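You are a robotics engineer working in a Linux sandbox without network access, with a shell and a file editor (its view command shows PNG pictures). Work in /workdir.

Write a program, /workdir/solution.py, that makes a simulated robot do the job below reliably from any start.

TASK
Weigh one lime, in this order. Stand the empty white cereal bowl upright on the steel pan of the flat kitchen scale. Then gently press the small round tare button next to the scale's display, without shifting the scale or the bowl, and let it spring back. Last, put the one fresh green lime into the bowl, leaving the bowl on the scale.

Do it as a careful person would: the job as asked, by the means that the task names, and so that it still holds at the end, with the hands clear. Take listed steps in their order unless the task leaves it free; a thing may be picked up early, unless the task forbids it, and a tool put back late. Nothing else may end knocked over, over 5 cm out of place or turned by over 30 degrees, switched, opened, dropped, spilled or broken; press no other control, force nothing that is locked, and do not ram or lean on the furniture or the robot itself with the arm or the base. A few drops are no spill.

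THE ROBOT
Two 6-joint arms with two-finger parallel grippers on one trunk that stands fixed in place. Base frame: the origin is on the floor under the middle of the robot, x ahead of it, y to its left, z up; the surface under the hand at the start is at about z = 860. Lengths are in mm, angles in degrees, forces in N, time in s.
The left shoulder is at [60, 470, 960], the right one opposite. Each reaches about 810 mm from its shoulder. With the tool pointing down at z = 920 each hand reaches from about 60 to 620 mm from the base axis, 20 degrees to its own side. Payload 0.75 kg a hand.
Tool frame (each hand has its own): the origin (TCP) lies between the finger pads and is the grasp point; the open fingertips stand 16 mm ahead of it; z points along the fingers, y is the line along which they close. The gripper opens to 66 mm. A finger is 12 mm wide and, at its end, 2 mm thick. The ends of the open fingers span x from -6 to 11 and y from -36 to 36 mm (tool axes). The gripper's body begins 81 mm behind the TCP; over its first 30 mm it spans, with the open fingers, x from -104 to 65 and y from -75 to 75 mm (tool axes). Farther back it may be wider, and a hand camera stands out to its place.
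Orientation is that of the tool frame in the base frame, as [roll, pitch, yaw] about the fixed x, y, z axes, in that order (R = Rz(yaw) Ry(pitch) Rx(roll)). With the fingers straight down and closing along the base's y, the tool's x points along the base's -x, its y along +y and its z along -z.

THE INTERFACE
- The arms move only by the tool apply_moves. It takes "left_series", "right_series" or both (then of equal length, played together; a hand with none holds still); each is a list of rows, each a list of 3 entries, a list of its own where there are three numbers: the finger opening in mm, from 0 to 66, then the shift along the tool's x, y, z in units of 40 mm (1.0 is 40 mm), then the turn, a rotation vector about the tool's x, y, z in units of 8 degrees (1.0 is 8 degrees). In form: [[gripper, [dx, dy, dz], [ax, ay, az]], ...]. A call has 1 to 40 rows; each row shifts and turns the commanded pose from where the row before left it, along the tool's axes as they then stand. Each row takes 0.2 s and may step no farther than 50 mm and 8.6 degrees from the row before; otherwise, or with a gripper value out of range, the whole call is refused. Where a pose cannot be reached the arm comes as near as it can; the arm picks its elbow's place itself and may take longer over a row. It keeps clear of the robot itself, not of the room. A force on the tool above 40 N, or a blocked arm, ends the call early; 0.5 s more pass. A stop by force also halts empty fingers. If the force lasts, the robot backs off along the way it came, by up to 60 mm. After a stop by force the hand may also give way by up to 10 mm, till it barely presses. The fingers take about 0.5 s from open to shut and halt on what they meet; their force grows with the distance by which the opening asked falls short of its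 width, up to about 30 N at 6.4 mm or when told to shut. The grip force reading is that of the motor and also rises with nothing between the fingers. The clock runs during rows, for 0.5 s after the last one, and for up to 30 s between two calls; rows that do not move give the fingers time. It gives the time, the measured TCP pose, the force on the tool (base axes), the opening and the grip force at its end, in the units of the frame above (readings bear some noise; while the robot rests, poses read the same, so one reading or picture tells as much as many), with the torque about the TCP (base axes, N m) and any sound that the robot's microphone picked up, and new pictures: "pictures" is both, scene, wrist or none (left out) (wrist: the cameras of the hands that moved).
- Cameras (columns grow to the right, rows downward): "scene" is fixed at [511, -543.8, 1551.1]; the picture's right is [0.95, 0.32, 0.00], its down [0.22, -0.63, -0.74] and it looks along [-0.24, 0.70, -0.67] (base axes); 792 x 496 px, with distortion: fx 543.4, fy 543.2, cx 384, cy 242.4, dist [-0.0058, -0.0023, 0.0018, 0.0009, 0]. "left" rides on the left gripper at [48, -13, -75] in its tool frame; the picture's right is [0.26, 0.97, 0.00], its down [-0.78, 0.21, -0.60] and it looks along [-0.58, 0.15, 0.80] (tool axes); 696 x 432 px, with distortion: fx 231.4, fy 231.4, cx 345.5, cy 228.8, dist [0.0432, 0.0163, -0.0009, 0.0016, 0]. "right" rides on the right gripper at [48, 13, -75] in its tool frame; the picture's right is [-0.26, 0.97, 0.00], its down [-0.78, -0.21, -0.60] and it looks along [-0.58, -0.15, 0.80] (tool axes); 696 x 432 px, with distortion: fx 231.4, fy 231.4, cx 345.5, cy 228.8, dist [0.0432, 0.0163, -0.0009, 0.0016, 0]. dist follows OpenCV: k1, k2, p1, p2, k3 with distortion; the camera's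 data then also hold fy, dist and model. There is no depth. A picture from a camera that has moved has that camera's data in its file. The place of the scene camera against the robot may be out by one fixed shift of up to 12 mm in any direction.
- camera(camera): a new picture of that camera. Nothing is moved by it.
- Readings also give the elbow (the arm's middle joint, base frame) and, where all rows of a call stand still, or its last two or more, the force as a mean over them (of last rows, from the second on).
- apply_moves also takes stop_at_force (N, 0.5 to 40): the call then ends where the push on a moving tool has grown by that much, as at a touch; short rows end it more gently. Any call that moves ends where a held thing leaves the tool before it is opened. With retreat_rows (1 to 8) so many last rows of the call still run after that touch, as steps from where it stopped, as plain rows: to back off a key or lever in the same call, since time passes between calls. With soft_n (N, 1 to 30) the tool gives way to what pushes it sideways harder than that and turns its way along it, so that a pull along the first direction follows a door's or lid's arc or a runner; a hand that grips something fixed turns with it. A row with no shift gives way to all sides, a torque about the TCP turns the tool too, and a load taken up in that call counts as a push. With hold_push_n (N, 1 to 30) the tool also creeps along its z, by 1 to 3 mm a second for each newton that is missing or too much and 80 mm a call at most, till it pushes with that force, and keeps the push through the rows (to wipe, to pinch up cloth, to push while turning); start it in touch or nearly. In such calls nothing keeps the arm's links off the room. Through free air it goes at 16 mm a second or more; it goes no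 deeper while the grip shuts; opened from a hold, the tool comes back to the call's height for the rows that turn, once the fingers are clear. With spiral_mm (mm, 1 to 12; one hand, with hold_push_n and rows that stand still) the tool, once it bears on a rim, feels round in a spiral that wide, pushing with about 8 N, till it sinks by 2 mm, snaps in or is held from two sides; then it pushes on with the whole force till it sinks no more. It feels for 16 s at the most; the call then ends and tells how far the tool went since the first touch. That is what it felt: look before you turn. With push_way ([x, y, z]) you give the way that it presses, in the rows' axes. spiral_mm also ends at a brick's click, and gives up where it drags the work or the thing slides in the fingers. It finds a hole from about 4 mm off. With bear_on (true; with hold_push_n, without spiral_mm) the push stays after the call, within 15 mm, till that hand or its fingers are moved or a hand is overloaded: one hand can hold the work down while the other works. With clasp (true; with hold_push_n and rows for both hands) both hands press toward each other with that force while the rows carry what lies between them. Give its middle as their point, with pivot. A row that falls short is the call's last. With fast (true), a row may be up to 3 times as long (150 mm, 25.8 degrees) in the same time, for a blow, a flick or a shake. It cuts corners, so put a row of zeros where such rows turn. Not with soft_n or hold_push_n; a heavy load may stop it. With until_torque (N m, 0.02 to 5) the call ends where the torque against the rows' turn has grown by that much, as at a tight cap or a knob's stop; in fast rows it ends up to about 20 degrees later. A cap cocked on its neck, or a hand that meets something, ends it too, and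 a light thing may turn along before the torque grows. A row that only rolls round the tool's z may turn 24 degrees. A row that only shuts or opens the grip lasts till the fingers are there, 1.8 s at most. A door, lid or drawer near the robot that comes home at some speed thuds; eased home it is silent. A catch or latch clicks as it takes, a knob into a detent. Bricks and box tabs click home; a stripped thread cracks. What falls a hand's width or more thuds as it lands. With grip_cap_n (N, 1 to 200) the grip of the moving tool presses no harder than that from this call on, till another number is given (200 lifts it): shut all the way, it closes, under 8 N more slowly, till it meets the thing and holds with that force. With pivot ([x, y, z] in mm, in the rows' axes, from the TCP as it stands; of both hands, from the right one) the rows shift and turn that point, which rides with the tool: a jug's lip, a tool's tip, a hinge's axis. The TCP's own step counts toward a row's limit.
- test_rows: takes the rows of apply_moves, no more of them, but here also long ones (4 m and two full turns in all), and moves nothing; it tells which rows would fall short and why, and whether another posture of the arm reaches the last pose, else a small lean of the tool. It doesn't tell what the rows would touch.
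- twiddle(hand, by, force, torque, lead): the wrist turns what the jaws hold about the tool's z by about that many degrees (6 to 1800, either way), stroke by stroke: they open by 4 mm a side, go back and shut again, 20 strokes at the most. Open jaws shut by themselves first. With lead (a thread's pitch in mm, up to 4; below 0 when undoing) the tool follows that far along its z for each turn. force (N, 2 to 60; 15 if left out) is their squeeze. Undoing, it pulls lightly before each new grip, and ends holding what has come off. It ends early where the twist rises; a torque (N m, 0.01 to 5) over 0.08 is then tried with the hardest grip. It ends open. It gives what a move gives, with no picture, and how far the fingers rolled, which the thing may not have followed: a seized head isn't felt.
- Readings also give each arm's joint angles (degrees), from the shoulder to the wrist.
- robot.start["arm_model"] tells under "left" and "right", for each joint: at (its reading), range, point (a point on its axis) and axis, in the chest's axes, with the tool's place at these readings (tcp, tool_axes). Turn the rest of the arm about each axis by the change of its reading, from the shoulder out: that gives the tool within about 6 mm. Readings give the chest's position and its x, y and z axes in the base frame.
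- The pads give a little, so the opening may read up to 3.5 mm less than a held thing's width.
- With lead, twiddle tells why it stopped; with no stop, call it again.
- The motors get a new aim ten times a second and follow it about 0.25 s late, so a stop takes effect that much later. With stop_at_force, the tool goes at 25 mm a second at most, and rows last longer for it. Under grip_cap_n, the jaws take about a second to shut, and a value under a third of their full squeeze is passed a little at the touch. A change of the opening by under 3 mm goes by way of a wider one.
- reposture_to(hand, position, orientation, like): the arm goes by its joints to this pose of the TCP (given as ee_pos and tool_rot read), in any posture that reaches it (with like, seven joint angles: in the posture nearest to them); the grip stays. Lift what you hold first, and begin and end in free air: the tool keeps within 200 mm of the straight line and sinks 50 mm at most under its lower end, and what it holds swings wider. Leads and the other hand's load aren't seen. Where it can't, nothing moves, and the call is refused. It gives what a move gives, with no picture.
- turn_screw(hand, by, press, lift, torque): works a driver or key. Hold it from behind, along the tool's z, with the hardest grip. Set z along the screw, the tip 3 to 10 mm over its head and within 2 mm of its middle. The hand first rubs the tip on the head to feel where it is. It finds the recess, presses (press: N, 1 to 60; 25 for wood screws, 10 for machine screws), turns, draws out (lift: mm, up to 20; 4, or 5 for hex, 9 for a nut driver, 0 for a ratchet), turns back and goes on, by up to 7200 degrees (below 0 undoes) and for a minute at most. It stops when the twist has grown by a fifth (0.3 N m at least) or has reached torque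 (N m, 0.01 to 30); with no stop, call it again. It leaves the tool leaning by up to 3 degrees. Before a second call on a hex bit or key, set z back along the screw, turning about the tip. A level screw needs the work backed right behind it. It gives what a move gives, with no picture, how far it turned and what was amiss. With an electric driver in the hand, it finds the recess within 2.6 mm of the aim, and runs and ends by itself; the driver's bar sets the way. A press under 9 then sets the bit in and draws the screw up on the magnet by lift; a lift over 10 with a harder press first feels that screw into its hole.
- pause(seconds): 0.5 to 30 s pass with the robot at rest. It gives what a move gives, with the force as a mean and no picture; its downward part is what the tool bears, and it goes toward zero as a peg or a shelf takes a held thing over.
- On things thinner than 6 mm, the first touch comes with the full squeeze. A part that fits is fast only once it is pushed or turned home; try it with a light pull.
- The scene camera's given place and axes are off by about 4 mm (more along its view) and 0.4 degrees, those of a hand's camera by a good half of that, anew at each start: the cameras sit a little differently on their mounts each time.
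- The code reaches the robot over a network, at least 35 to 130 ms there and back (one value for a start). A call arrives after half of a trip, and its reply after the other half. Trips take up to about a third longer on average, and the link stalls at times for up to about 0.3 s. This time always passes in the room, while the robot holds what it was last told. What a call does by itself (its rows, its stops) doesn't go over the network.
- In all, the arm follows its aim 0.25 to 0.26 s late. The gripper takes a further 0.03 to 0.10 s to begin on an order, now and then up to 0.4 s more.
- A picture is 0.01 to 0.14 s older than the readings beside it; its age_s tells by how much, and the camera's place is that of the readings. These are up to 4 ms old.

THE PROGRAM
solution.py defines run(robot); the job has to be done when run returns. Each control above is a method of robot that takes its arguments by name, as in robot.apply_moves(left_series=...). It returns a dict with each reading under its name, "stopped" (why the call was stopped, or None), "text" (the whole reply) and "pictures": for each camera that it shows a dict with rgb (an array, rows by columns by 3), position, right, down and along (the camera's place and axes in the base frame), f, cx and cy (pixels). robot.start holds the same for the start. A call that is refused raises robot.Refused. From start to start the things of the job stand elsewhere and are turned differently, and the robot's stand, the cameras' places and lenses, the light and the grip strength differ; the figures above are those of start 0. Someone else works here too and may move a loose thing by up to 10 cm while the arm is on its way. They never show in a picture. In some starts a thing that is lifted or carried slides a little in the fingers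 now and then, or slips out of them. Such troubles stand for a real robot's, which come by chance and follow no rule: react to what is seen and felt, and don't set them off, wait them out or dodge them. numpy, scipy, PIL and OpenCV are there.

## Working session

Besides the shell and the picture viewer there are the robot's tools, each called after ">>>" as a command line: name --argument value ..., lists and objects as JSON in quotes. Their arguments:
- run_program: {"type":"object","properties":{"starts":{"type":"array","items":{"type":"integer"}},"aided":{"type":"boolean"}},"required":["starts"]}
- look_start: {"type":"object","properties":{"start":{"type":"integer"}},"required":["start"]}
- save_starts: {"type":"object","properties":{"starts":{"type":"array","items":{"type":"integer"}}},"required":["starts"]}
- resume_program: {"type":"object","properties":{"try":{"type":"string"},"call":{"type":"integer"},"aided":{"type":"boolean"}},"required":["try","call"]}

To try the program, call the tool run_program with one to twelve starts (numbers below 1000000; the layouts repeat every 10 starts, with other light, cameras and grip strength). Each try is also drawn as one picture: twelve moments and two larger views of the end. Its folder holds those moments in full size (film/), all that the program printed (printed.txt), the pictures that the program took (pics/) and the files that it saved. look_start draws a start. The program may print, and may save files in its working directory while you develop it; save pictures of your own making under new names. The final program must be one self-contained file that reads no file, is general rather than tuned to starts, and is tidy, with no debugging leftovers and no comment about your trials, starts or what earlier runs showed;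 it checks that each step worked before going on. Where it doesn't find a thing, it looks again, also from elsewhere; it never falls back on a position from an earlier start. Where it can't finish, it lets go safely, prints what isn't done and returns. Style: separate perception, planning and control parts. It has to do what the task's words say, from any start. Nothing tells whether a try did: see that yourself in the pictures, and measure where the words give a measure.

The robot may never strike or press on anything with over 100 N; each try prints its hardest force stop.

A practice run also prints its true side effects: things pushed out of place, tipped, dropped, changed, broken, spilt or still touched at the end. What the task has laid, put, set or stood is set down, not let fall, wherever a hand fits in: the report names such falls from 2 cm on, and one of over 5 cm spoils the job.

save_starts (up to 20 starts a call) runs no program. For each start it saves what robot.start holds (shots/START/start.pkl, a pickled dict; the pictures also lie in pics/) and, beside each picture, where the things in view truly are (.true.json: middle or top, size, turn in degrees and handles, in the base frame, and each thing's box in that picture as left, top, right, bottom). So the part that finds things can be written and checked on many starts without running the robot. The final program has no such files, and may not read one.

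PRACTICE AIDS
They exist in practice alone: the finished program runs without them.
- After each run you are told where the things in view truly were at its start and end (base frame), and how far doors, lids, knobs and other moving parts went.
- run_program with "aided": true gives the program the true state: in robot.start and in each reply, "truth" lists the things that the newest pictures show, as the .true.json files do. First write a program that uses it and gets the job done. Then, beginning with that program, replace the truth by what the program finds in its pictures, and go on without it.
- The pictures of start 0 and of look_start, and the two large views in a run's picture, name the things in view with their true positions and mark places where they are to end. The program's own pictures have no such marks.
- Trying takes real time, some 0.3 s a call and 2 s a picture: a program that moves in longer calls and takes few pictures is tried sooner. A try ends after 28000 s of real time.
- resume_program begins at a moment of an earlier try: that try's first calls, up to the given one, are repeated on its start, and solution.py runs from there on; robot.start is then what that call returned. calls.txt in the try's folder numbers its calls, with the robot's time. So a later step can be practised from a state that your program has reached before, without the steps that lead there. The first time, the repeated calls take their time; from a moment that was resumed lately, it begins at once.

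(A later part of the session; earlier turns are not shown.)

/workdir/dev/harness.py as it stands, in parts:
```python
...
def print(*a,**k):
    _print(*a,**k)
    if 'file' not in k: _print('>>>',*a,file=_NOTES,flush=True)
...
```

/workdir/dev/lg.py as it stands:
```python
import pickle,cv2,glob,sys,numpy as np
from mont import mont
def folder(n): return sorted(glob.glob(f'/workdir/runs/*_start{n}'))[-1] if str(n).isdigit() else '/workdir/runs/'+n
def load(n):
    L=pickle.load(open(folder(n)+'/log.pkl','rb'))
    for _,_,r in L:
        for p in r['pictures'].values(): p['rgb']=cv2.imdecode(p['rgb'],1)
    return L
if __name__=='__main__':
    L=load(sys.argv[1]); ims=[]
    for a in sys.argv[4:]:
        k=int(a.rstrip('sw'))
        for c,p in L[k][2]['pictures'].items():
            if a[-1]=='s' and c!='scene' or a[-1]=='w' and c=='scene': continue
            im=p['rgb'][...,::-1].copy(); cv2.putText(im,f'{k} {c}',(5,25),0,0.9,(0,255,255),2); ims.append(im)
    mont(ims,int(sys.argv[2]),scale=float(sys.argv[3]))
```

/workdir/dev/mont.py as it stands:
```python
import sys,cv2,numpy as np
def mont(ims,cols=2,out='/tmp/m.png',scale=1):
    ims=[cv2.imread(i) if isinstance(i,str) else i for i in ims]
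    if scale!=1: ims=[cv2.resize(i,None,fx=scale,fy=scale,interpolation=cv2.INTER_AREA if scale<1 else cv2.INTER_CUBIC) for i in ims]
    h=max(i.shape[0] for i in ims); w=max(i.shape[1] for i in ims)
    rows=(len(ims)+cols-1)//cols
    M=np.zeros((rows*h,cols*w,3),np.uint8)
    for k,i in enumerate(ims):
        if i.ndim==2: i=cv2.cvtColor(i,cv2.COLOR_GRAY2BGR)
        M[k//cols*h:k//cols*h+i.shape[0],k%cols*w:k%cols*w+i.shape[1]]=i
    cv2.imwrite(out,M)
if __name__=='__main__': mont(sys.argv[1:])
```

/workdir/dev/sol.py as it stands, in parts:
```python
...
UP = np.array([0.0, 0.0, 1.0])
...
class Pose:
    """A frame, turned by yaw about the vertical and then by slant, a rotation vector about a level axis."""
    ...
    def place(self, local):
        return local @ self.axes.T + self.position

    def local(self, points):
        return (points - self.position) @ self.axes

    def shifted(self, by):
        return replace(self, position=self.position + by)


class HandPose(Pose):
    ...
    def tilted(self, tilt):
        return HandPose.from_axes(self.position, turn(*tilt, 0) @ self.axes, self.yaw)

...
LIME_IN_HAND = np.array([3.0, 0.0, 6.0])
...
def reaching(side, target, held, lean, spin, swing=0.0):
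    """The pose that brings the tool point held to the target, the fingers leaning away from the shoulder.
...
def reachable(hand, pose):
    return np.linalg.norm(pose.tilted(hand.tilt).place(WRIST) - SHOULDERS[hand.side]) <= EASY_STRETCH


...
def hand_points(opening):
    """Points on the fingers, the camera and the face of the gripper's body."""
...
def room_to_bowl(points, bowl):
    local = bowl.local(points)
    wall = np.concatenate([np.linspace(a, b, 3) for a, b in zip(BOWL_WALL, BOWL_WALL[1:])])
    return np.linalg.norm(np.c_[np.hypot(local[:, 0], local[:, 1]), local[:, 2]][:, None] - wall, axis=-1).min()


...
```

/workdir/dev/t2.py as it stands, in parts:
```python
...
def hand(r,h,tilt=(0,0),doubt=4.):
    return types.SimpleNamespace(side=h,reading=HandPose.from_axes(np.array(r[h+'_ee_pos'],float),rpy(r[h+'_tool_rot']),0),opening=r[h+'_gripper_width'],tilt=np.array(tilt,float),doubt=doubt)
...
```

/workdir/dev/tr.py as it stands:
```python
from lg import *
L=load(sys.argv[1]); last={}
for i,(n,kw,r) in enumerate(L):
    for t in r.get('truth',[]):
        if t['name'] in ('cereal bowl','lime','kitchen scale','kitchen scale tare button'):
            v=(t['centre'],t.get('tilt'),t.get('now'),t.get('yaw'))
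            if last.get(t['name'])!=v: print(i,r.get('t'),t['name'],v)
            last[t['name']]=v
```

```bash
cd /workdir; cut -c1-230 runs/005_start0/notes.txt; cd dev; python3 tr.py 0
```

```text
#1 t3.4 l n13 [267.7, 318.4, 1119.1] F[9.1, -7.8, 5.6] w66.0/0.1    
        lag [ 2.7 -1.6 -0.9] rot [-0.1  0.1] -0.0 stretch 441 q [  0.1 100.7 -54. ]
#2 t6.6 r n13 [266.3, -318.0, 1119.3] F[9.2, 8.0, 7.9] w65.9/0.1    
        lag [ 1.3  2.  -0.7] rot [0.4 0.3] -0.2 stretch 441 q [  0.5 100.7 -53.8]
#3 tNone {'camera': 'scene'} ['scene']  
    find_scale_and_bowl: [526.7  36.  885.4] yaw 0.1 slant [0. 0.] tilt [0. 0.] sup 1.00 seen 1.00 (2.5s)
    find_scale_and_bowl: [487.8 238.4 935.4] yaw -0.0 slant [-0.  0.] tilt [0. 0.] sup 0.85 seen 1.00 (2.5s)
    find_lime: [ 419.2 -162.7  891.4] yaw 11.8 slant [ 0. -0.] tilt [0. 0.] sup 1.00 seen 1.00 (0.2s)
#4 t13.1 l n14 [452.8, 119.7, 1084.3] F[-13.4, 13.5, -8.4] w66.0/0.0  ['left']  
        lag [-2.3  3.4  0.9] rot [0.1 0.2] 0.3 stretch 557 q [  0.1  80.5 -89.9]
    track_scale: [535.4  39.  879.1] yaw 2.6 slant [0. 0.] tilt [-1.5  1.7] sup 1.00 seen 0.94 (0.3s)
#5 t16.0 l n10 [392.7, 293.4, 1044.3] F[11.5, -7.7, 4.7] w60.0/0.1  ['left']  
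        lag [-0.3 -2.2 -5.3] rot [0.1 1.1] -0.3 stretch 417 q [  3.   65.8 -92. ]
    track_bowl: [492.5 239.1 931.4] yaw 0.0 slant [0. 0.] tilt [-1.3  1.4] sup 0.91 seen 0.86 (0.2s)
#6 t17.8 l n5 [406.1, 284.4, 1004.9] F[2.0, -0.6, 6.2] w60.0/0.0  ['left']  
        lag [ 0.2 -0.9  4.7] rot [-0.6 -0.3] 0.2 stretch 398 q [  3.1  56.2 -92. ]
    track_bowl: [492.5 239.1 930.2] yaw -0.0 slant [ 0. -0.] tilt [-1.3  1.2] sup 0.96 seen 0.83 (0.1s)
#7 t19.4 l n4 [417.5, 278.6, 970.8] F[2.3, 0.0, 6.5] w60.0/0.0  ['left']  
        lag [ 1.  -1.1  4.7] rot [-0.5 -0.4] 0.1 stretch 389 q [  2.8  50.  -92. ]
    track_bowl: [508.1 185.7 927.7] yaw 0.0 slant [-0. -0.] tilt [-1.5  0.7] sup 0.95 seen 0.69 (0.2s)
#8 t21.1 l n4 [406.4, 283.7, 1013.9] F[-0.2, -0.8, -8.0] w60.0/0.1    
        lag [ -0.9  -1.9 -11.1] rot [0.3 1.5] -0.2 stretch 413 q [  2.6  60.4 -91.8]
#9 t22.5 l n4 [407.4, 250.9, 1048.3] F[-10.5, 8.0, -7.0] w60.0/0.1  ['left']  
        lag [-2.   2.6  0. ] rot [-0.1  0.2] 0.1 stretch 442 q [  2.4  64.8 -91.4]
    track_bowl: [504.9 184.5 927.3] yaw -0.0 slant [ 0. -0.] tilt [-1.3  0.7] sup 0.93 seen 0.89 (0.2s)
#10 t24.3 l n5 [422.9, 239.9, 1001.7] F[1.5, 0.3, 6.3] w60.0/0.1  ['left']  
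        lag [0.6 2.4 5.5] rot [-0.4 -0.3] 0.1 stretch 426 q [  2.4  56.  -91.8]
    track_bowl: [504.7 184.7 928. ] yaw 0.0 slant [ 0. -0.] tilt [-1.1  0.8] sup 0.97 seen 0.83 (0.1s)
#11 t25.9 l n4 [432.9, 231.9, 970.1] F[2.1, -0.3, 7.6] w60.0/0.0  ['left']  
        lag [0.6 0.7 6.2] rot [-0.6 -0.4] 0.1 stretch 420 q [  2.4  50.8 -91.8]
    track_bowl: [505.3 185.1 927.7] yaw 0.0 slant [-0. -0.] tilt [-1.4  0.8] sup 0.98 seen 0.80 (0.1s)
#12 t27.6 l n5 [447.2, 221.9, 916.7] F[2.0, -0.5, 5.5] w60.0/0.0    
        lag [0.7 0.3 6.1] rot [-0.3 -0.3] 0.0 stretch 415 q [  2.7  42.4 -92.2]
#13 t29.2 l n3 [446.3, 221.3, 914.9] F[1.0, 0.8, 6.8] w9.8/29.9    
        lag [-0.2 -0.3  4.3] rot [-0.4 -0.3] 0.1 stretch 415 q [  2.7  42.1 -92. ]
#14 t32.8 l n15 [499.3, 88.0, 968.6] F[-17.1, 15.3, -7.9] w9.8/30.2    
        lag [-2.1  2.8 -4.5] rot [0.7 0.6] 0.2 stretch 554 q [  1.7  66.9 -90.6]
#15 t33.8 l n2 [503.1, 84.1, 952.8] F[3.3, -1.4, 2.2] w9.8/29.9    
        lag [-0.4  1.7  0.2] rot [0.4 0.3] 0.2 stretch 550 q [  1.6  64.4 -90.6]
#16 t34.6 l n1 [501.8, 84.9, 945.2] F[4.6, -3.2, 2.9] w9.8/30.5    
        lag [ 0.   1.4 -2.7] rot [0.5 0.4] 0.2 stretch 547 q [  1.6  63.2 -90.6]
#17 t35.6 l n2 [501.9, 84.0, 943.4] F[2.6, -2.4, 3.0] w9.8/30.5    
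        lag [ 0.1  0.5 -1. ] rot [0.4 0.3] 0.1 stretch 545 q [  1.6  62.6 -90.6]
#18 t36.6 l n2 [501.6, 84.3, 939.9] F[3.1, -2.0, 3.8] w9.8/30.3    
        lag [-0.2  0.8 -1. ] rot [0.4 0.3] 0.1 stretch 544 q [  1.6  62.  -90.6]
#19 t37.6 l n2 [501.3, 84.3, 936.4] F[3.2, -2.2, 3.8] w9.8/29.6    
        lag [-0.5  0.8 -1. ] rot [0.3 0.2] 0.2 stretch 543 q [  1.6  61.3 -90.6]
#20 t38.6 l n2 [501.1, 84.6, 933.1] F[2.6, -2.2, 3.0] w9.8/30.2    
        lag [-0.7  1.1 -0.8] rot [0.4 0.3] 0.2 stretch 542 q [  1.6  60.7 -90.6]
#21 t39.6 l n2 [502.0, 83.8, 932.2] F[4.4, -2.4, 6.3] w9.8/29.7    
        lag [0.2 0.3 1.8] rot [0.3 0. ] 0.2 stretch 541 q [  1.6  60.2 -90.6]
#22 t40.6 l n2 [503.0, 83.1, 932.0] F[4.3, -1.9, 8.9] w9.8/30.0    
        lag [ 1.2 -0.4  5.1] rot [-0.  -0.4] 0.2 stretch 540 q [  1.6  59.6 -90.6]
#23 t42.0 l n3 [502.6, 83.1, 929.8] F[-4.6, 4.4, 1.5] w39.9/0.0    
        lag [ 0.8 -0.4  2.9] rot [ 0.  -0.2] 0.2 stretch 540 q [  1.6  59.6 -90.6]
#24 t44.0 l n7 [484.2, 99.6, 1003.1] F[-0.6, -0.6, -8.9] w39.9/0.0    
        lag [  0.4  -2.  -21.9] rot [1.3 1.5] -0.1 stretch 553 q [  1.7  72.  -90.6]
#25 t47.2 l n13 [267.2, 317.3, 1118.4] F[8.0, -7.4, 5.9] w66.1/0.1    
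        lag [ 2.2 -2.7 -1.6] rot [-0.3  0.1] -0.5 stretch 440 q [  1.9 100.3 -55.3]
#26 tNone {'camera': 'scene'} ['scene']  
    track_scale: [526.8  33.7 886.4] yaw -0.5 slant [0. 0.] tilt [0. 0.] sup 1.00 seen 0.82 (0.2s)
    find_scale_and_bowl: [526.8  33.7 886.4] yaw -0.5 slant [0. 0.] tilt [0. 0.] sup 1.00 seen 0.82 (0.6s)
    find_scale_and_bowl: [553.3  36.8 954.4] yaw 0.0 slant [-0.  0.] tilt [-0.  0.] sup 0.96 seen 1.00 (0.6s)
    find_lime: [ 419.3 -163.3  892.4] yaw 12.1 slant [ 0. -0.] tilt [0. 0.] sup 1.00 seen 1.00 (0.1s)
#27 t51.7 r n15 [408.4, -59.1, 1030.0] F[-13.1, -16.2, -6.7] w65.9/0.0  ['right']  
        lag [-1.4 -2.4  2.3] rot [0.1 0.3] -0.1 stretch 531 q [ 0.3 67.6 -0.2]
    track_scale: [527.6  26.6 878.7] yaw 1.5 slant [0. 0.] tilt [-4.4  0.6] sup 0.89 seen 0.72 (0.2s)
#28 t53.8 r n6 [427.4, -48.9, 957.7] F[-11.6, -15.5, -2.5] w0.0/23.4  ['right']  
        lag [-1.8 -2.4  2.6] rot [0.3 0.3] 0.1 stretch 532 q [-2.5 63.2  0.8]
    track_scale: [527.   26.2 875.7] yaw 1.5 slant [0. 0.] tilt [-4.5  0.4] sup 0.89 seen 0.63 (0.2s)
#29 t55.5 r n4 [434.9, -39.4, 925.7] F[-12.4, -14.7, -1.0] w0.0/23.5  ['right']  
        lag [-1.6 -1.6  3.2] rot [0.3 0.5] 0.2 stretch 532 q [-2.6 59.8  1. ]
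    track_scale: [526.8  26.6 873.8] yaw 1.7 slant [0. 0.] tilt [-4.3  0.1] sup 0.81 seen 0.48 (0.2s)
#30 t57.1 r n3 [443.1, -30.8, 904.1] F[-14.6, -18.1, -1.2] w0.0/23.3    
        lag [-1.9 -2.5  4.6] rot [-0.1  0.4] -0.3 stretch 538 q [-3.2 58.3  1.8]
#31 t57.9 r n1 [444.6, -29.5, 902.6] F[-14.4, -18.2, -0.2] w0.0/23.7    
        lag [-0.7 -2.1  4.5] rot [-0.1  0.2] -0.3 stretch 538 q [-3.2 58.3  1.8]
#32 t58.8 r n2 [445.3, -28.6, 901.4] F[-9.8, -12.3, 0.5] w0.0/23.5    
        lag [-0.  -1.2  5.3] rot [0.1 0.2] -0.3 stretch 538 q [-3.2 58.   1.8]
#33 t59.8 r n2 [446.1, -27.5, 900.8] F[-4.5, -5.6, 2.8] w0.0/24.0    
        lag [ 0.8 -0.1  6.7] rot [ 0.2 -0.1] -0.3 stretch 537 q [-3.2 57.6  1.9]
#34 t60.8 r n2 [446.6, -27.0, 899.5] F[-2.9, -3.7, 4.4] w0.0/23.5    
        lag [1.3 0.4 7.4] rot [ 0.3 -0.1] -0.3 stretch 537 q [-3.2 57.3  1.9]
#35 t61.8 r n2 [446.4, -26.3, 899.2] F[1.2, -0.1, 5.9] w0.0/23.8    
        lag [1.1 1.1 9.1] rot [ 0.5 -0.3] -0.3 stretch 536 q [-3.3 57.1  2. ]
#36 t62.8 r n2 [446.7, -26.2, 897.5] F[4.5, 3.9, 7.0] w0.0/23.8    
        lag [1.4 1.2 9.4] rot [ 0.6 -0.3] -0.3 stretch 536 q [-3.3 56.6  2. ]
#37 t63.8 r n2 [446.4, -26.1, 894.7] F[-1.8, -3.5, 4.2] w0.0/23.2    
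        lag [1.1 1.3 8.6] rot [ 0.5 -0.3] -0.3 stretch 535 q [-3.3 56.4  2.1]
#38 t64.8 r n2 [446.6, -25.8, 894.6] F[0.0, -0.4, 5.9] w0.0/23.4    
        lag [ 1.3  1.6 10.5] rot [ 0.6 -0.3] -0.3 stretch 535 q [-3.3 56.2  2.1]
#39 t65.8 r n2 [447.4, -25.1, 893.3] F[3.8, 4.4, 7.3] w0.0/23.1    ['heard: click']
        lag [ 2.1  2.3 11.2] rot [ 0.7 -0.5] -0.3 stretch 535 q [-3.3 55.7  2.1]
#40 t67.0 r n2 [447.4, -25.1, 892.7] F[3.2, 3.0, 8.9] w0.0/23.8    
        lag [ 2.1  2.3 12.1] rot [ 0.8 -0.5] -0.3 stretch 534 q [-3.4 55.5  2.1]
#41 t68.8 r n6 [430.6, -41.9, 949.0] F[-1.1, -2.5, -9.4] w0.0/23.2    
        lag [  1.1  -0.9 -20.7] rot [-1.6  1.5] -0.4 stretch 540 q [-3.1 66.   1.8]
#42 t71.5 r n10 [430.3, -41.3, 950.8] F[0.1, 0.4, -7.9] w0.0/23.4  ['right']  
        lag [  0.8  -0.3 -18.9] rot [-1.5  1.4] -0.3 stretch 540 q [-3.1 66.2  1.8]
    track_scale: [527.   25.9 875.2] yaw 1.4 slant [0. 0.] tilt [-4.4 -0. ] sup 0.90 seen 0.56 (0.3s)
    reads_zero: True
#43 t73.1 r n4 [423.0, -47.8, 1004.3] F[-0.1, -1.5, -7.5] w0.0/23.1    
        lag [  0.5  -0.7 -20.7] rot [-1.6  1.5] -0.4 stretch 555 q [-3.  74.4  1.6]
#44 t76.5 r n14 [266.7, -316.2, 1117.2] F[9.9, 10.1, 7.7] w65.7/0.1    
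        lag [ 1.7  3.8 -2.8] rot [0.6 0.3] -0.3 stretch 446 q [ -2.7 102.6 -51.5]
#45 tNone {'camera': 'scene'} ['scene']  
    track_scale: [526.9  33.8 886.4] yaw -0.6 slant [0. 0.] tilt [0. 0.] sup 1.00 seen 0.82 (0.3s)
    find_scale_and_bowl: [526.9  33.8 886.4] yaw -0.6 slant [0. 0.] tilt [0. 0.] sup 1.00 seen 0.82 (0.8s)
    find_scale_and_bowl: [553.3  36.8 954.4] yaw 0.0 slant [-0.  0.] tilt [-0.  0.] sup 0.97 seen 1.00 (0.8s)
    find_lime: [ 419.3 -163.3  892.4] yaw 12.3 slant [ 0. -0.] tilt [0. 0.] sup 1.00 seen 1.00 (0.1s)
#46 t81.2 r n14 [405.4, -185.2, 1021.2] F[-14.0, -12.6, -5.1] w65.7/0.0  ['right']  
        lag [-3.  -3.3  1.5] rot [0.6 0.2] -0.3 stretch 505 q [-2.7 81.5 28.7]
    track_lime: [ 418.8 -171.7  884.1] yaw 30.0 slant [-0.  0.] tilt [-4.3  0.1] sup 1.00 seen 1.00 (0.2s)
#47 t83.2 r n5 [413.5, -176.7, 972.0] F[2.1, 2.3, 6.7] w65.7/0.0  ['right']  
        lag [0.8 0.7 7.3] rot [ 1.1 -0.5] -0.6 stretch 485 q [-3.  72.5 12. ]
    track_lime: [ 419.3 -172.9  882.8] yaw 30.8 slant [-0.  0.] tilt [-4.3  0.1] sup 0.92 seen 1.00 (0.2s)
#48 t85.1 r n4 [416.4, -173.4, 941.2] F[2.9, 3.2, 6.3] w65.7/0.1  ['right']  
        lag [0.1 2.5 7.5] rot [ 1.  -0.2] -0.5 stretch 477 q [-3.  67.9 11.3]
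    track_lime: [ 419.8 -173.1  881.1] yaw 31.4 slant [-0.  0.] tilt [-4.3  0.1] sup 0.92 seen 1.00 (0.1s)
#49 t87.1 r n5 [422.0, -170.7, 887.9] F[3.2, 4.2, 6.2] w65.7/0.1    
        lag [0.3 3.9 7.9] rot [ 1.  -0.4] -0.5 stretch 465 q [-3.2 59.6 11.1]
#50 t89.1 r n3 [422.7, -171.1, 887.2] F[-4.4, -2.5, 5.2] w43.3/29.3    
        lag [1.  3.5 7.2] rot [ 1.  -0.5] -0.4 stretch 465 q [-3.4 59.4 11.1]
#51 t91.5 r n9 [409.7, -177.7, 1009.8] F[-0.9, -2.0, -9.8] w43.3/29.4    
        lag [  0.4  -1.5 -15.2] rot [-0.9  1.9] -0.6 stretch 512 q [-2.9 83.1 10.3]
    plan_lime_release: [550.5  24.6 916.2] yaw -124.7 lean 41
#52 t97.1 r n25 [499.3, -49.0, 1014.9] F[-16.8, -15.2, -5.1] w43.3/30.1  ['right']  
        lag [-2.7 -3.5  0.6] rot [0.  0.5] -0.0 stretch 537 q [  9.1  48.9 161.5]
    track_bowl: [554.   32.4 941.1] yaw 0.0 slant [-0.  0.] tilt [-4.3  0.3] sup 1.00 seen 0.57 (0.2s)
    plan_lime_release: [550.5  27.2 910.6] yaw -124.5 lean 42
#53 t98.9 r n5 [517.5, -24.0, 973.6] F[-14.8, -14.9, -2.8] w43.3/29.2  ['right']  
        lag [-0.8 -4.4 -0.1] rot [-0.1  0.4] -0.4 stretch 547 q [  9.6  44.9 161.7]
    track_bowl: [555.1  32.1 940.1] yaw -0.0 slant [0. 0.] tilt [-4.1  0.4] sup 1.00 seen 0.44 (0.2s)
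    plan_lime_release: [551.5  27.  909.6] yaw -124.6 lean 42
#54 t100.8 r n4 [533.8, -2.1, 943.4] F[-19.6, -19.5, -2.2] w43.3/30.0  ['right']  
        lag [-0.6 -4.3  0.4] rot [-0.2  0.5] -0.2 stretch 564 q [  9.2  45.2 162.4]
    track_bowl: [557.3  32.6 939.8] yaw 0.0 slant [-0.  0.] tilt [-4.3  1. ] sup 1.00 seen 0.41 (0.2s)
    plan_lime_release: [553.7  27.4 909.1] yaw -124.7 lean 43
#55 t102.7 r n5 [555.2, 30.2, 919.7] F[-23.2, -22.5, -0.1] w43.3/29.2    
        lag [ 0.8 -1.5 11. ] rot [ 0.7 -0.6] -0.0 stretch 590 q [  8.4  48.  164.2]
#56 t103.7 r n1 [555.5, 31.4, 913.3] F[18.8, 18.9, 10.9] w43.2/29.0    
        lag [ 2.6  2.5 15.1] rot [ 1.4 -1.2] -0.3 stretch 585 q [  8.9  45.3 163.9]
#57 t104.5 r n1 [553.9, 29.9, 913.3] F[23.2, 22.9, 12.8] w43.2/29.4    
        lag [ 2.7  4.9 19.3] rot [ 2.  -1.5] -0.3 stretch 580 q [  9.5  43.3 163.3]
#58 t105.3 r n1 [553.5, 29.6, 913.5] F[23.1, 21.4, 14.1] w43.2/29.1    
        lag [ 2.5  7.1 20. ] rot [ 2.3 -1.5] -0.2 stretch 578 q [  9.9  42.4 162.9]
#59 t106.5 r n3 [551.7, 26.1, 904.5] F[3.0, 3.1, 6.8] w53.5/0.0    
        lag [ 0.7  3.6 11. ] rot [ 1.2 -0.9] -0.2 stretch 578 q [  9.6  42.5 162.8]
#60 t108.9 r n9 [530.2, -4.4, 999.2] F[18.5, 17.7, 0.9] w54.0/0.1    
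        lag [  1.7   3.4 -25.8] rot [-0.9  1.5] -0.3 stretch 578 q [  8.6  55.8 164.4]
#61 t116.0 r n32 [266.9, -317.7, 1114.5] F[10.2, 8.7, 7.6] w66.0/0.1    
        lag [ 1.9  2.3 -5.5] rot [0.6 0.3] -0.4 stretch 447 q [ -2.2 102.7 -52. ]
#62 tNone {'camera': 'scene'} ['scene']  
    track_scale: [526.7  33.8 886.3] yaw -0.4 slant [0. 0.] tilt [0. 0.] sup 1.00 seen 0.86 (0.2s)
    find_scale_and_bowl: [526.7  33.8 886.3] yaw -0.4 slant [0. 0.] tilt [0. 0.] sup 1.00 seen 0.86 (0.7s)
    find_scale_and_bowl: [538.2  19.  954.3] yaw 0.0 slant [-0.  0.] tilt [-0.  0.] sup 0.97 seen 1.00 (0.7s)
    find_lime: [551.7  32.7 917.4] yaw 42.8 slant [ 0. -0.] tilt [ 0. -0.] sup 0.93 seen 1.00 (0.1s)
>>> Done: the bowl is on the scale, tared, with the lime in it.
0 0.0 cereal bowl ([490.0, 230.0, 894.0], 0, None, -90.0)
0 0.0 kitchen scale tare button ([444.0, -25.0, 879.0], None, -0.0, None)
0 0.0 lime ([423.0, -167.0, 883.0], 0, None, -149.0)
0 0.0 kitchen scale ([530.0, 30.0, 869.0], 0, None, -90.0)
7 19.4 cereal bowl ([501.0, 176.0, 894.0], 0, None, -90.0)
13 29.2 cereal bowl ([505.0, 177.0, 895.0], 2, None, -86.0)
14 32.8 cereal bowl ([552.0, 37.0, 948.0], 1, None, -94.0)
15 33.8 cereal bowl ([556.0, 33.0, 933.0], 1, None, -94.0)
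16 34.6 cereal bowl ([554.0, 33.0, 925.0], 1, None, -94.0)
17 35.6 cereal bowl ([554.0, 33.0, 923.0], 1, None, -94.0)
18 36.6 cereal bowl ([554.0, 33.0, 920.0], 1, None, -94.0)
19 37.6 cereal bowl ([554.0, 33.0, 917.0], 1, None, -94.0)
20 38.6 cereal bowl ([553.0, 33.0, 913.0], 1, None, -94.0)
21 39.6 cereal bowl ([554.0, 32.0, 913.0], 1, None, -94.0)
22 40.6 cereal bowl ([555.0, 31.0, 913.0], 2, None, -94.0)
23 42.0 cereal bowl ([555.0, 30.0, 912.0], 0, None, -94.0)
37 63.8 kitchen scale tare button ([444.0, -25.0, 879.0], None, 0.1, None)
38 64.8 kitchen scale tare button ([444.0, -25.0, 879.0], None, 0.2, None)
39 65.8 kitchen scale tare button ([444.0, -25.0, 878.0], None, 1.4, None)
40 67.0 kitchen scale tare button ([444.0, -25.0, 877.0], None, 2.0, None)
41 68.8 kitchen scale tare button ([444.0, -25.0, 879.0], None, -0.0, None)
50 89.1 lime ([422.0, -165.0, 883.0], 1, None, -149.0)
51 91.5 lime ([408.0, -171.0, 1005.0], 3, None, -148.0)
52 97.1 lime ([500.0, -46.0, 1017.0], 49, None, 58.0)
53 98.9 lime ([519.0, -21.0, 976.0], 50, None, 57.0)
54 100.8 lime ([535.0, 1.0, 946.0], 48, None, 57.0)
55 102.7 lime ([556.0, 33.0, 922.0], 50, None, 57.0)
56 103.7 cereal bowl ([554.0, 29.0, 914.0], 4, None, -94.0)
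56 103.7 lime ([557.0, 34.0, 916.0], 49, None, 56.0)
57 104.5 cereal bowl ([552.0, 27.0, 914.0], 4, None, -94.0)
57 104.5 lime ([555.0, 32.0, 916.0], 50, None, 56.0)
58 105.3 cereal bowl ([552.0, 26.0, 915.0], 5, None, -94.0)
58 105.3 lime ([555.0, 32.0, 917.0], 50, None, 56.0)
59 106.5 cereal bowl ([547.0, 19.0, 919.0], 13, None, -95.0)
59 106.5 lime ([552.0, 20.0, 920.0], 57, None, 52.0)
60 108.9 cereal bowl ([541.0, 12.0, 912.0], 0, None, -96.0)
60 108.9 lime ([554.0, 26.0, 911.0], 12, None, 50.0)
```

View /workdir/runs/005_start0/film.png

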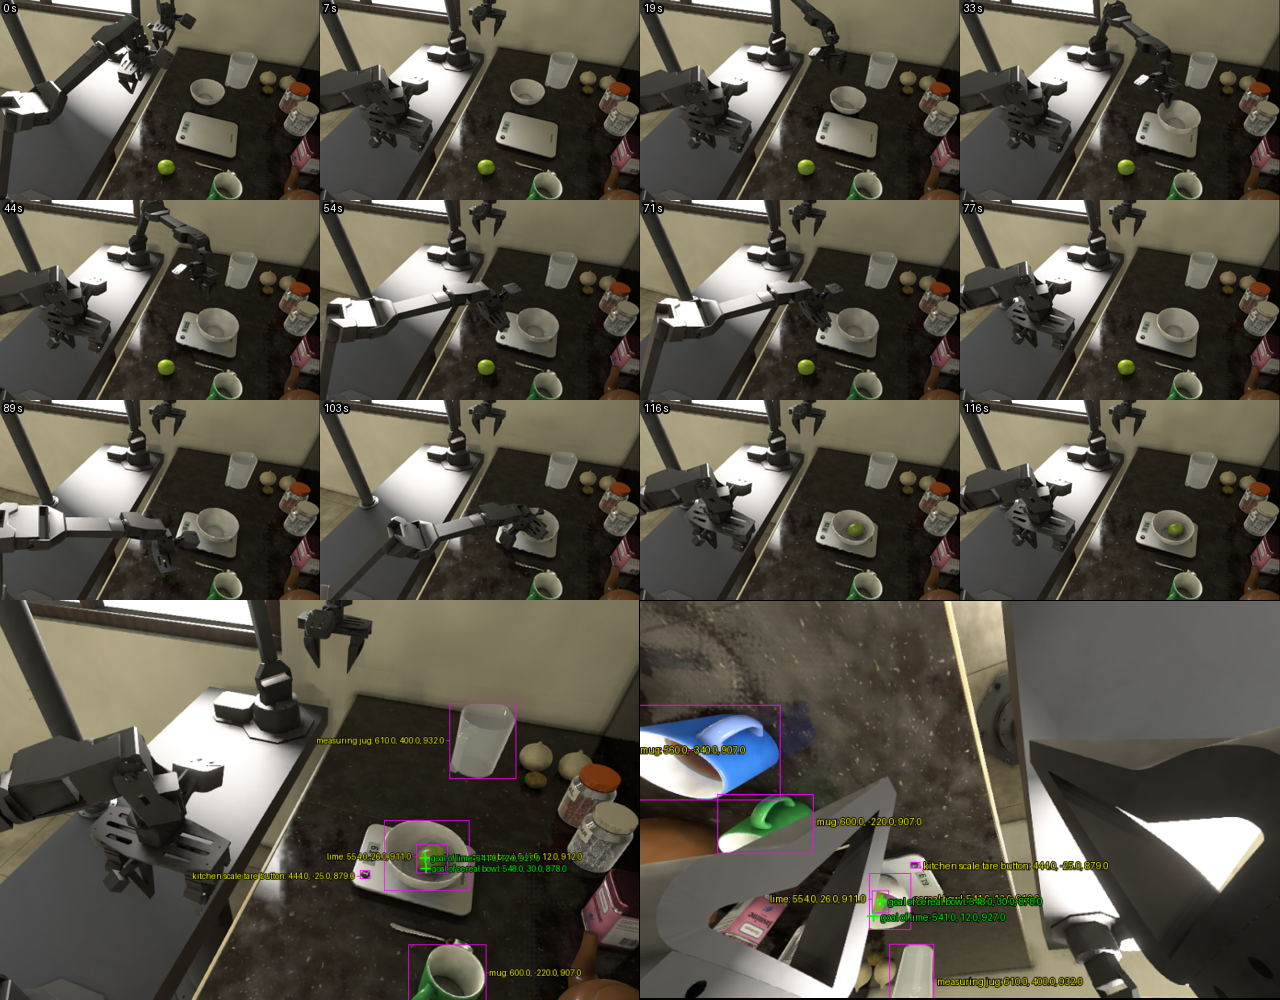

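```bash
cd /workdir/dev; cat > t4.py <<'EOF'
from t2 import *; from lg import load
L=load('005_start0')
for k in (54,55,56,57,58,59):
    r=L[k][2]; h=hand(r,'right'); T={t['name']:t for t in r['truth']}
    p=h.reading.tilted(np.array([4.3,-0.5])); lime=np.array(T['lime']['centre'])
    print(k,'lime in tool (read frame)',p.local(lime),'lean',np.linalg.norm(p.slant).round())
    p=p.shifted(np.array([1.5,2.,4.]))
    P=hand_points(h.opening+3.5*(k<59)); B=Pose(np.array([555,30,946.]))
    d=[room_to_bowl(p.place(x[None]),B) for x in P]; i=np.argsort(d)[:2]; print('    room',np.array(d)[i],P[i].tolist())
import types
for name,c in (('A',(548,30)),('A-14',(538,20)),('A+7',(555,30))):
  for tilt in ((0,0),(-3,3),(3,-3)):
    h=types.SimpleNamespace(side='right',tilt=np.array(tilt,float)); B=Pose(np.array([*c,946.])); o=''
    for depth in (33,29,25,21):
        p=next(p for p in (reaching('right',B.position-depth*UP,LIME_IN_HAND,l,180,10) for l in range(10,60)) if reachable(h,p))
        o+=f' | d{depth} lean {np.linalg.norm(p.slant):.0f} room {room_to_bowl(p.place(hand_points(54)),B):.1f}'
    print(name,tilt,o)
EOF
python3 t4.py; python3 lg.py 0 2 1.0 52w 54w; python3 tr.py 1 | grep -v button | cut -c1-90
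```

```text
54 lime in tool (read frame) [ 4.1 -0.8  0.2] lean 42.0
    room [13.2 13.4] [[-8.0, 36.06666666666666, -15.555555555555554], [-9.0, 38.733333333333334, -23.444444444444443]]
55 lime in tool (read frame) [ 3.6 -1.   0.2] lean 44.0
    room [11.6 11.6] [[-13.0, 49.4, -55.0], [-13.0, 49.4, -55.0]]
56 lime in tool (read frame) [ 4.  -0.3  0.2] lean 45.0
    room [5.5 6.4] [[-15.333333333333332, 54.68333333333333, -63.666666666666664], [-15.333333333333332, -54.68333333333333, -63.666666666666664]]
57 lime in tool (read frame) [ 3.6 -0.3 -0.2] lean 45.0
    room [5.1 6.3] [[-15.333333333333332, 54.68333333333333, -63.666666666666664], [-15.333333333333332, -54.68333333333333, -63.666666666666664]]
58 lime in tool (read frame) [ 4.5 -0.2 -0.4] lean 45.0
    room [5.1 6.5] [[-15.333333333333332, 54.68333333333333, -63.666666666666664], [-15.333333333333332, -54.68333333333333, -63.666666666666664]]
59 lime in tool (read frame) [  7.4   3.6 -14.5] lean 44.0
    room [2. 2.] [[-13.0, -52.75, -55.0], [-13.0, -52.75, -55.0]]
A (0, 0)  | d33 lean 37 room 6.6 | d29 lean 37 room 9.3 | d25 lean 37 room 11.7 | d21 lean 38 room 14.0
A (-3, 3)  | d33 lean 41 room 2.6 | d29 lean 41 room 6.6 | d25 lean 42 room 7.7 | d21 lean 42 room 10.6
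A (3, -3)  | d33 lean 33 room 10.3 | d29 lean 33 room 12.2 | d25 lean 33 room 15.0 | d21 lean 33 room 17.7
A-14 (0, 0)  | d33 lean 33 room 10.3 | d29 lean 33 room 12.2 | d25 lean 33 room 15.0 | d21 lean 33 room 17.7
A-14 (-3, 3)  | d33 lean 37 room 6.6 | d29 lean 37 room 9.3 | d25 lean 37 room 11.7 | d21 lean 38 room 14.0
A-14 (3, -3)  | d33 lean 28 room 13.7 | d29 lean 29 room 15.3 | d25 lean 29 room 18.1 | d21 lean 29 room 20.1
A+7 (0, 0)  | d33 lean 38 room 5.6 | d29 lean 39 room 8.0 | d25 lean 39 room 10.1 | d21 lean 39 room 13.1
A+7 (-3, 3)  | d33 lean 43 room 0.7 | d29 lean 43 room 4.7 | d25 lean 43 room 7.0 | d21 lean 43 room 9.7
A+7 (3, -3)  | d33 lean 34 room 9.5 | d29 lean 34 room 11.5 | d25 lean 35 room 13.4 | d21 lean 35 room 16.5
0 0.0 cereal bowl ([440.0, 180.0, 894.0], 0, None, -90.0)
0 0.0 lime ([294.0, -253.0, 883.0], 0, None, 163.0)
0 0.0 kitchen scale ([480.0, -20.0, 869.0], 0, None, -90.0)
9 22.6 cereal bowl ([444.0, 176.0, 894.0], 0, None, -90.0)
10 27.1 cereal bowl ([500.0, -18.0, 945.0], 1, None, -99.0)
11 28.0 cereal bowl ([503.0, -24.0, 932.0], 1, None, -100.0)
12 28.8 cereal bowl ([501.0, -22.0, 920.0], 1, None, -100.0)
13 29.6 cereal bowl ([500.0, -22.0, 919.0], 1, None, -100.0)
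14 30.4 cereal bowl ([499.0, -20.0, 918.0], 1, None, -100.0)
15 31.4 cereal bowl ([499.0, -21.0, 919.0], 1, None, -100.0)
16 32.4 cereal bowl ([501.0, -22.0, 920.0], 1, None, -100.0)
17 33.8 cereal bowl ([501.0, -22.0, 912.0], 0, None, -100.0)
46 80.4 lime ([295.0, -251.0, 883.0], 0, None, 163.0)
47 82.8 lime ([279.0, -271.0, 1007.0], 6, None, 161.0)
48 86.2 lime ([464.0, -46.0, 1044.0], 17, None, -138.0)
49 88.0 lime ([480.0, -30.0, 999.0], 20, None, -138.0)
50 89.7 lime ([489.0, -23.0, 958.0], 21, None, -138.0)
51 91.6 lime ([500.0, -17.0, 910.0], 21, None, -138.0)
52 93.0 lime ([497.0, -15.0, 909.0], 30, None, -136.0)
```

View /workdir/runs/005_start0/film/09_103s.png

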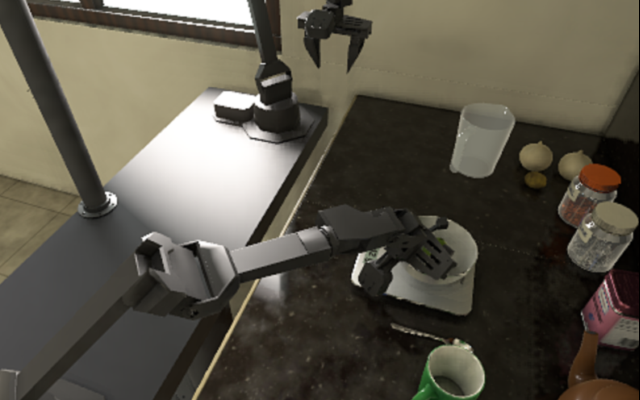

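```bash
cd /workdir; cut -c1-200 runs/005_start1/notes.txt | sed -n '20,200p' | paste -sd'\n' | awk '/^#/{printf "\n%s",$0;next} /^        lag/{sub(/ +/," ");printf "%s",$0;next} {printf "\n%s",$0}' | cut -c1-200
```

```text
    track_bowl: [443.7 182.3 931.2] yaw 0.0 slant [ 0. -0.] tilt [-2.  2.] sup 0.89 seen 0.79 (0.1s)
#8 t21.0 l n5 [389.0, 224.3, 920.3] F[2.4, 0.6, 6.5] w60.4/0.1     lag [ 0.6 -0.3  6.4] rot [-0.9 -0.5] 0.3 stretch 371 q [  5.6  40.1 -94.7]
#9 t22.6 l n3 [388.4, 224.4, 917.8] F[-3.6, 3.0, 3.5] w9.9/29.6     lag [ 0.  -0.2  3.9] rot [-0.7 -0.2] 0.0 stretch 371 q [  5.6  40.2 -94.9]
#10 t27.1 l n19 [452.7, 38.1, 969.4] F[-16.1, 18.3, -7.5] w9.9/29.8     lag [-1.5  3.4 -4.7] rot [0.6 0.7] 0.2 stretch 557 q [  3.4  67.8 -91.2]
#11 t28.0 l n2 [456.1, 33.0, 955.9] F[3.2, -2.5, 3.6] w9.9/30.4     lag [0.4 1.7 2.2] rot [0.  0.2] 0.2 stretch 553 q [  3.4  65.2 -91.3]
#12 t28.8 l n1 [454.2, 34.5, 944.4] F[6.9, -6.4, 2.7] w9.9/29.9     lag [ 0.3  1.5 -2.5] rot [0.5 0.5] 0.1 stretch 548 q [  3.4  63.6 -91.3]
#13 t29.6 l n1 [453.5, 34.5, 943.8] F[-0.5, 0.7, -3.0] w9.9/29.8     lag [-0.4  1.4 -7.8] rot [0.5 0.6] 0.2 stretch 550 q [  3.4  63.7 -91.3]
#14 t30.4 l n1 [451.7, 36.2, 944.1] F[-13.5, 14.5, -9.9] w9.9/29.8     lag [ -2.9   2.9 -12.7] rot [1.1 1.2] 0.1 stretch 552 q [  3.4  64.7 -91.3]
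#15 t31.4 l n2 [452.2, 35.6, 944.7] F[0.5, 0.2, -0.8] w9.9/29.8     lag [-2.4  2.3 -8.6] rot [1. 1.] 0.0 stretch 551 q [  3.4  64.5 -91.4]
#16 t32.4 l n2 [453.6, 34.4, 944.9] F[6.3, -6.1, 2.5] w9.9/29.7     lag [-1.   1.1 -4.9] rot [0.5 0.6] 0.0 stretch 549 q [  3.4  63.9 -91.4]
#17 t33.8 l n3 [454.1, 33.9, 945.0] F[5.8, -5.0, 2.9] w39.6/0.0     lag [-0.5  0.6 -4.8] rot [0.4 0.5] 0.0 stretch 549 q [  3.3  63.6 -91.4]
#18 t35.3 l n5 [443.7, 45.9, 1001.0] F[-1.3, 0.4, -8.8] w39.6/0.0     lag [ -1.2  -1.6 -24. ] rot [1.6 1.7] -0.2 stretch 563 q [  3.3  74.1 -91.2]
#19 t38.7 l n14 [267.5, 315.6, 1118.5] F[10.7, -8.3, 6.7] w65.7/0.2     lag [ 2.5 -4.4 -1.5] rot [-0.5  0.3] -0.6 stretch 441 q [  3.4 101.  -55.9]
#20 tNone {'camera': 'scene'} ['scene']  
    track_scale: [470.6 -22.1 887. ] yaw 0.1 slant [0. 0.] tilt [0. 0.] sup 0.98 seen 0.84 (0.3s)
    find_scale_and_bowl: [470.6 -22.1 887. ] yaw 0.1 slant [0. 0.] tilt [0. 0.] sup 0.98 seen 0.84 (0.8s)
    find_scale_and_bowl: [492.1 -21.7 955. ] yaw 0.0 slant [-0.  0.] tilt [-0.  0.] sup 0.95 seen 1.00 (0.8s)
    find_lime: [ 285.9 -255.6  892.8] yaw -10.0 slant [0. 0.] tilt [0. 0.] sup 0.77 seen 1.00 (0.1s)
#21 t42.8 r n12 [353.8, -116.6, 1031.4] F[-9.0, -10.9, -3.3] w66.2/0.1  ['right']   lag [-0.8 -2.9  3.1] rot [0.  0.2] -0.1 stretch 463 q [ 0.4 61.2 -0.4]
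    track_scale: [469.  -15.3 886.6] yaw 0.4 slant [0. 0.] tilt [ 2.2 -1.8] sup 0.96 seen 0.54 (0.2s)
#22 t44.7 r n5 [371.9, -87.8, 970.2] F[1.3, 0.4, 6.6] w0.2/22.3  ['right']   lag [ 1.8 -0.5  7.1] rot [ 0.7 -0.3] -0.1 stretch 448 q [ 0.4 47.  -0.4]
    track_scale: [473.4 -18.1 885.5] yaw 0.2 slant [0. 0.] tilt [ 2.6 -2. ] sup 0.99 seen 0.60 (0.4s)
#23 t46.6 r n4 [382.2, -79.3, 939.6] F[0.6, 1.1, 4.8] w0.2/22.7  ['right']   lag [0.4 1.1 7.3] rot [ 0.9 -0.3] 0.2 stretch 447 q [ 0.6 41.8 -0.7]
    track_scale: [475.4 -19.2 885. ] yaw -0.1 slant [0. 0.] tilt [ 2.8 -2.2] sup 0.99 seen 0.51 (0.3s)
#24 t48.1 r n3 [388.0, -74.2, 911.9] F[-4.6, -4.6, 3.8] w0.2/22.2     lag [-1.8 -0.1  5.3] rot [0.3 0.2] 0.2 stretch 447 q [ 0.7 38.5 -0.8]
#25 t48.9 r n1 [390.2, -73.7, 911.7] F[-10.6, -11.0, -0.8] w0.2/22.5     lag [-1.9 -0.9  3.1] rot [0.4 0.1] 0.2 stretch 450 q [ 0.8 38.6 -1. ]
#26 t49.7 r n1 [390.9, -72.9, 913.9] F[-9.6, -11.4, -1.0] w0.2/22.6     lag [-1.2 -0.8  3.1] rot [0.4 0.2] 0.3 stretch 451 q [ 0.8 39.1 -1. ]
#27 t50.7 r n2 [390.9, -72.8, 912.4] F[-7.1, -7.4, 2.3] w0.2/22.9     lag [-1.2 -0.7  3.6] rot [0.3 0.3] 0.3 stretch 451 q [ 0.8 39.1 -1. ]
#28 t51.6 r n2 [391.3, -72.3, 911.2] F[-5.2, -7.9, 3.4] w0.2/22.4     lag [-0.8 -0.2  4.4] rot [0.2 0.3] 0.2 stretch 450 q [ 0.8 38.9 -1. ]
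#29 t52.6 r n2 [392.1, -71.3, 910.1] F[-1.7, -1.7, 4.9] w0.2/23.1     lag [-0.   0.8  5.3] rot [0.5 0.1] 0.2 stretch 450 q [ 0.8 38.5 -1. ]
#30 t53.6 r n2 [392.6, -70.8, 909.6] F[0.9, 1.4, 5.5] w0.2/22.1     lag [0.5 1.3 6.8] rot [ 0.6 -0.2] 0.1 stretch 449 q [ 0.8 38.1 -1. ]
#31 t54.6 r n2 [392.7, -70.4, 907.8] F[1.1, 0.8, 5.5] w0.2/22.9     lag [0.6 1.7 7. ] rot [ 0.6 -0.2] 0.1 stretch 449 q [ 0.8 37.8 -1. ]
#32 t55.6 r n2 [392.5, -70.9, 906.1] F[0.6, 1.5, 5.9] w0.2/22.4     lag [0.4 1.2 7.3] rot [ 0.6 -0.2] 0.1 stretch 448 q [ 0.8 37.5 -1. ]
#33 t56.5 r n2 [392.6, -70.9, 904.0] F[0.7, 1.8, 6.5] w0.2/22.5     lag [0.5 1.2 7.2] rot [ 0.6 -0.2] 0.1 stretch 447 q [ 0.8 37.1 -1. ]
#34 t57.5 r n2 [392.4, -71.0, 903.0] F[0.5, 1.6, 7.5] w0.2/22.3     lag [0.3 1.1 8.2] rot [ 0.7 -0.3] 0.1 stretch 447 q [ 0.8 36.8 -1. ]
#35 t58.5 r n2 [392.7, -70.9, 902.4] F[-0.3, 0.3, 8.0] w0.2/22.1    ['heard: click'] lag [0.6 1.2 9.6] rot [ 0.8 -0.3] 0.1 stretch 446 q [ 0.8 36.6 -1. ]
#36 t59.5 r n2 [392.6, -70.9, 901.9] F[-4.2, -3.3, 8.6] w0.2/22.5     lag [ 0.5  1.2 10.6] rot [ 0.8 -0.3] 0.2 stretch 446 q [ 0.8 36.5 -1. ]
#37 t61.3 r n6 [376.7, -89.9, 965.8] F[0.6, 1.4, -8.4] w0.2/22.3     lag [ -1.1  -0.5 -15.1] rot [-1.2  1.4] 0.2 stretch 456 q [ 0.7 48.9 -0.8]
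#38 t63.9 r n10 [376.5, -89.8, 967.1] F[3.0, 3.2, -6.5] w0.2/22.3  ['right']   lag [ -1.3  -0.4 -13.8] rot [-1.1  1.4] 0.2 stretch 456 q [ 0.7 49.  -0.8]
    track_scale: [473.4 -18.3 885.3] yaw 0.2 slant [0. 0.] tilt [ 2.9 -2.3] sup 0.99 seen 0.57 (0.3s)
    reads_zero: True
#39 t65.4 r n3 [373.5, -93.6, 1010.7] F[0.7, 2.6, -8.1] w0.2/22.2     lag [ -0.6   0.3 -14.3] rot [-1.1  1.5] 0.3 stretch 472 q [ 0.7 56.6 -0.9]
#40 t68.2 r n11 [266.9, -319.0, 1118.0] F[7.2, 5.8, 2.9] w65.7/0.0     lag [ 1.9  1.  -2. ] rot [0.5 0.5] -0.0 stretch 433 q [  1.7  97.4 -55. ]
#41 tNone {'camera': 'scene'} ['scene']  
    track_scale: [470.6 -22.2 887.1] yaw 0.2 slant [0. 0.] tilt [0. 0.] sup 0.99 seen 0.82 (0.3s)
    find_scale_and_bowl: [470.6 -22.2 887.1] yaw 0.2 slant [0. 0.] tilt [0. 0.] sup 0.99 seen 0.82 (0.7s)
    find_scale_and_bowl: [490.9 -23.6 955.1] yaw -0.0 slant [ 0. -0.] tilt [0. 0.] sup 0.97 seen 1.00 (0.7s)
    find_lime: [ 285.9 -255.6  893. ] yaw -10.4 slant [0. 0.] tilt [0. 0.] sup 0.75 seen 1.00 (0.2s)
#42 t72.9 r n14 [267.8, -262.9, 1032.1] F[1.2, -1.3, 6.4] w65.7/0.1  ['right']   lag [-0.  -1.3  5. ] rot [ 0.9 -0.3] -0.6 stretch 366 q [   1.    70.9 -125. ]
    track_lime: [ 284.6 -244.5  891.9] yaw 155.6 slant [-0. -0.] tilt [ 2.8 -2.2] sup 1.00 seen 1.00 (0.2s)
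#43 t75.0 r n5 [273.9, -252.4, 978.1] F[0.8, -0.1, 6.3] w65.7/0.1  ['right']   lag [-0.  -1.2  5.9] rot [ 0.9 -0.3] 0.2 stretch 338 q [   0.9   59.8 -111.2]
    track_lime: [ 286.9 -246.2  890.5] yaw -25.3 slant [-0. -0.] tilt [ 2.8 -2.2] sup 0.98 seen 1.00 (0.2s)
#44 t77.0 r n4 [279.8, -249.3, 946.9] F[-0.7, 0.4, 6.1] w65.7/0.1  ['right']   lag [0.7 0.6 5.8] rot [ 0.8 -0.5] 0.4 stretch 323 q [   0.7   53.2 -110.8]
    track_lime: [ 288.6 -247.   889.8] yaw 153.3 slant [0. 0.] tilt [ 2.8 -2.2] sup 0.97 seen 1.00 (0.2s)
#45 t79.0 r n5 [286.7, -245.2, 896.4] F[1.5, -0.2, 6.9] w65.7/0.0     lag [2.1 1.6 6.2] rot [ 1.  -0.7] -0.0 stretch 304 q [   0.8   42.  -109.4]
#46 t80.4 r n3 [286.7, -245.0, 895.3] F[-3.6, -5.5, 2.9] w41.7/27.3     lag [2.1 1.8 5.1] rot [ 0.8 -0.6] -0.0 stretch 304 q [   0.8   41.9 -109.4]
#47 t82.8 r n9 [269.0, -263.1, 1018.2] F[1.8, 1.9, -8.9] w41.4/26.4     lag [-0.5 -0.4 -6.8] rot [-0.6  0.9] -0.1 stretch 365 q [   0.7   70.1 -109.2]
    plan_lime_release: [485.8 -19.5 927. ] yaw 216.5 lean 13
#48 t86.2 r n14 [457.6, -45.3, 1056.0] F[-18.4, -21.4, -11.6] w41.4/27.0  ['right']   lag [ 0.8 -2.3  2.3] rot [0.2 0.2] -0.2 stretch 599 q [  -1.9   93.7 -169.2]
    track_bowl: [493.3 -13.5 950.1] yaw 0.0 slant [ 0. -0.] tilt [ 2.8 -2.2] sup 1.00 seen 0.43 (0.2s)
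    plan_lime_release: [489.8 -16.1 922.2] yaw 216.5 lean 14
#49 t88.0 r n5 [473.3, -29.2, 1011.3] F[1.9, 2.7, 4.8] w41.1/26.1  ['right']   lag [ 0.  -0.9  6.6] rot [0.5 0. ] 0.1 stretch 594 q [  -2.1   85.2 -169.2]
    track_bowl: [495.8 -14.7 950.3] yaw 0.0 slant [ 0. -0.] tilt [ 2.7 -2.2] sup 1.00 seen 0.37 (0.2s)
    plan_lime_release: [492.3 -17.3 922.4] yaw 216.3 lean 14
#50 t89.7 r n4 [482.9, -23.2, 971.8] F[-2.3, -1.2, 3.1] w41.1/25.2  ['right']   lag [-0.6  0.5  5.8] rot [0.6 0.2] 0.2 stretch 590 q [  -1.9   79.5 -169.1]
    track_bowl: [497.7 -15.6 950. ] yaw 0.0 slant [ 0. -0.] tilt [ 3.  -2.1] sup 0.98 seen 0.39 (0.3s)
    plan_lime_release: [494.2 -18.2 922. ] yaw 216.1 lean 14
#51 t91.6 r n5 [494.1, -16.8, 924.4] F[-0.8, -1.2, 5.0] w41.1/25.8     lag [-0.7  1.9  8.1] rot [0.5 0.1] 0.2 stretch 586 q [  -1.8   73.4 -169.1]
#52 t93.0 r n3 [494.5, -17.1, 920.6] F[4.6, 5.6, 4.6] w52.2/0.0     lag [-0.3  1.6  4.3] rot [0.3 0. ] 0.2 stretch 586 q [  -2.    72.8 -169.1]
#53 t95.0 r n7 [477.9, -33.9, 1001.6] F[2.9, 2.5, -6.2] w52.2/0.1     lag [  2.7   1.2 -23.4] rot [-1.3  1.7] -0.2 stretch 599 q [  -1.8   89.2 -169.2]
#54 t99.4 r n19 [266.5, -318.2, 1118.8] F[9.0, 7.6, 5.9] w66.0/0.1     lag [ 1.5  1.8 -1.2] rot [0.3 0.1] 0.1 stretch 433 q [  1.6  97.3 -54.8]
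#55 tNone {'camera': 'scene'} ['scene']  
    track_scale: [470.7 -22.1 887.1] yaw 0.2 slant [0. 0.] tilt [0. 0.] sup 0.99 seen 0.84 (0.3s)
    find_scale_and_bowl: [470.7 -22.1 887.1] yaw 0.2 slant [0. 0.] tilt [0. 0.] sup 0.99 seen 0.84 (0.9s)
    find_scale_and_bowl: [491.9 -21.6 955.1] yaw 0.0 slant [-0.  0.] tilt [-0.  0.] sup 0.96 seen 1.00 (0.9s)
    find_lime: [487.8 -19.4 918.6] yaw 37.9 slant [ 0. -0.] tilt [0. 0.] sup 1.00 seen 1.00 (0.2s)
>>> Done: the bowl is on the scale, tared, with the lime in it.
```

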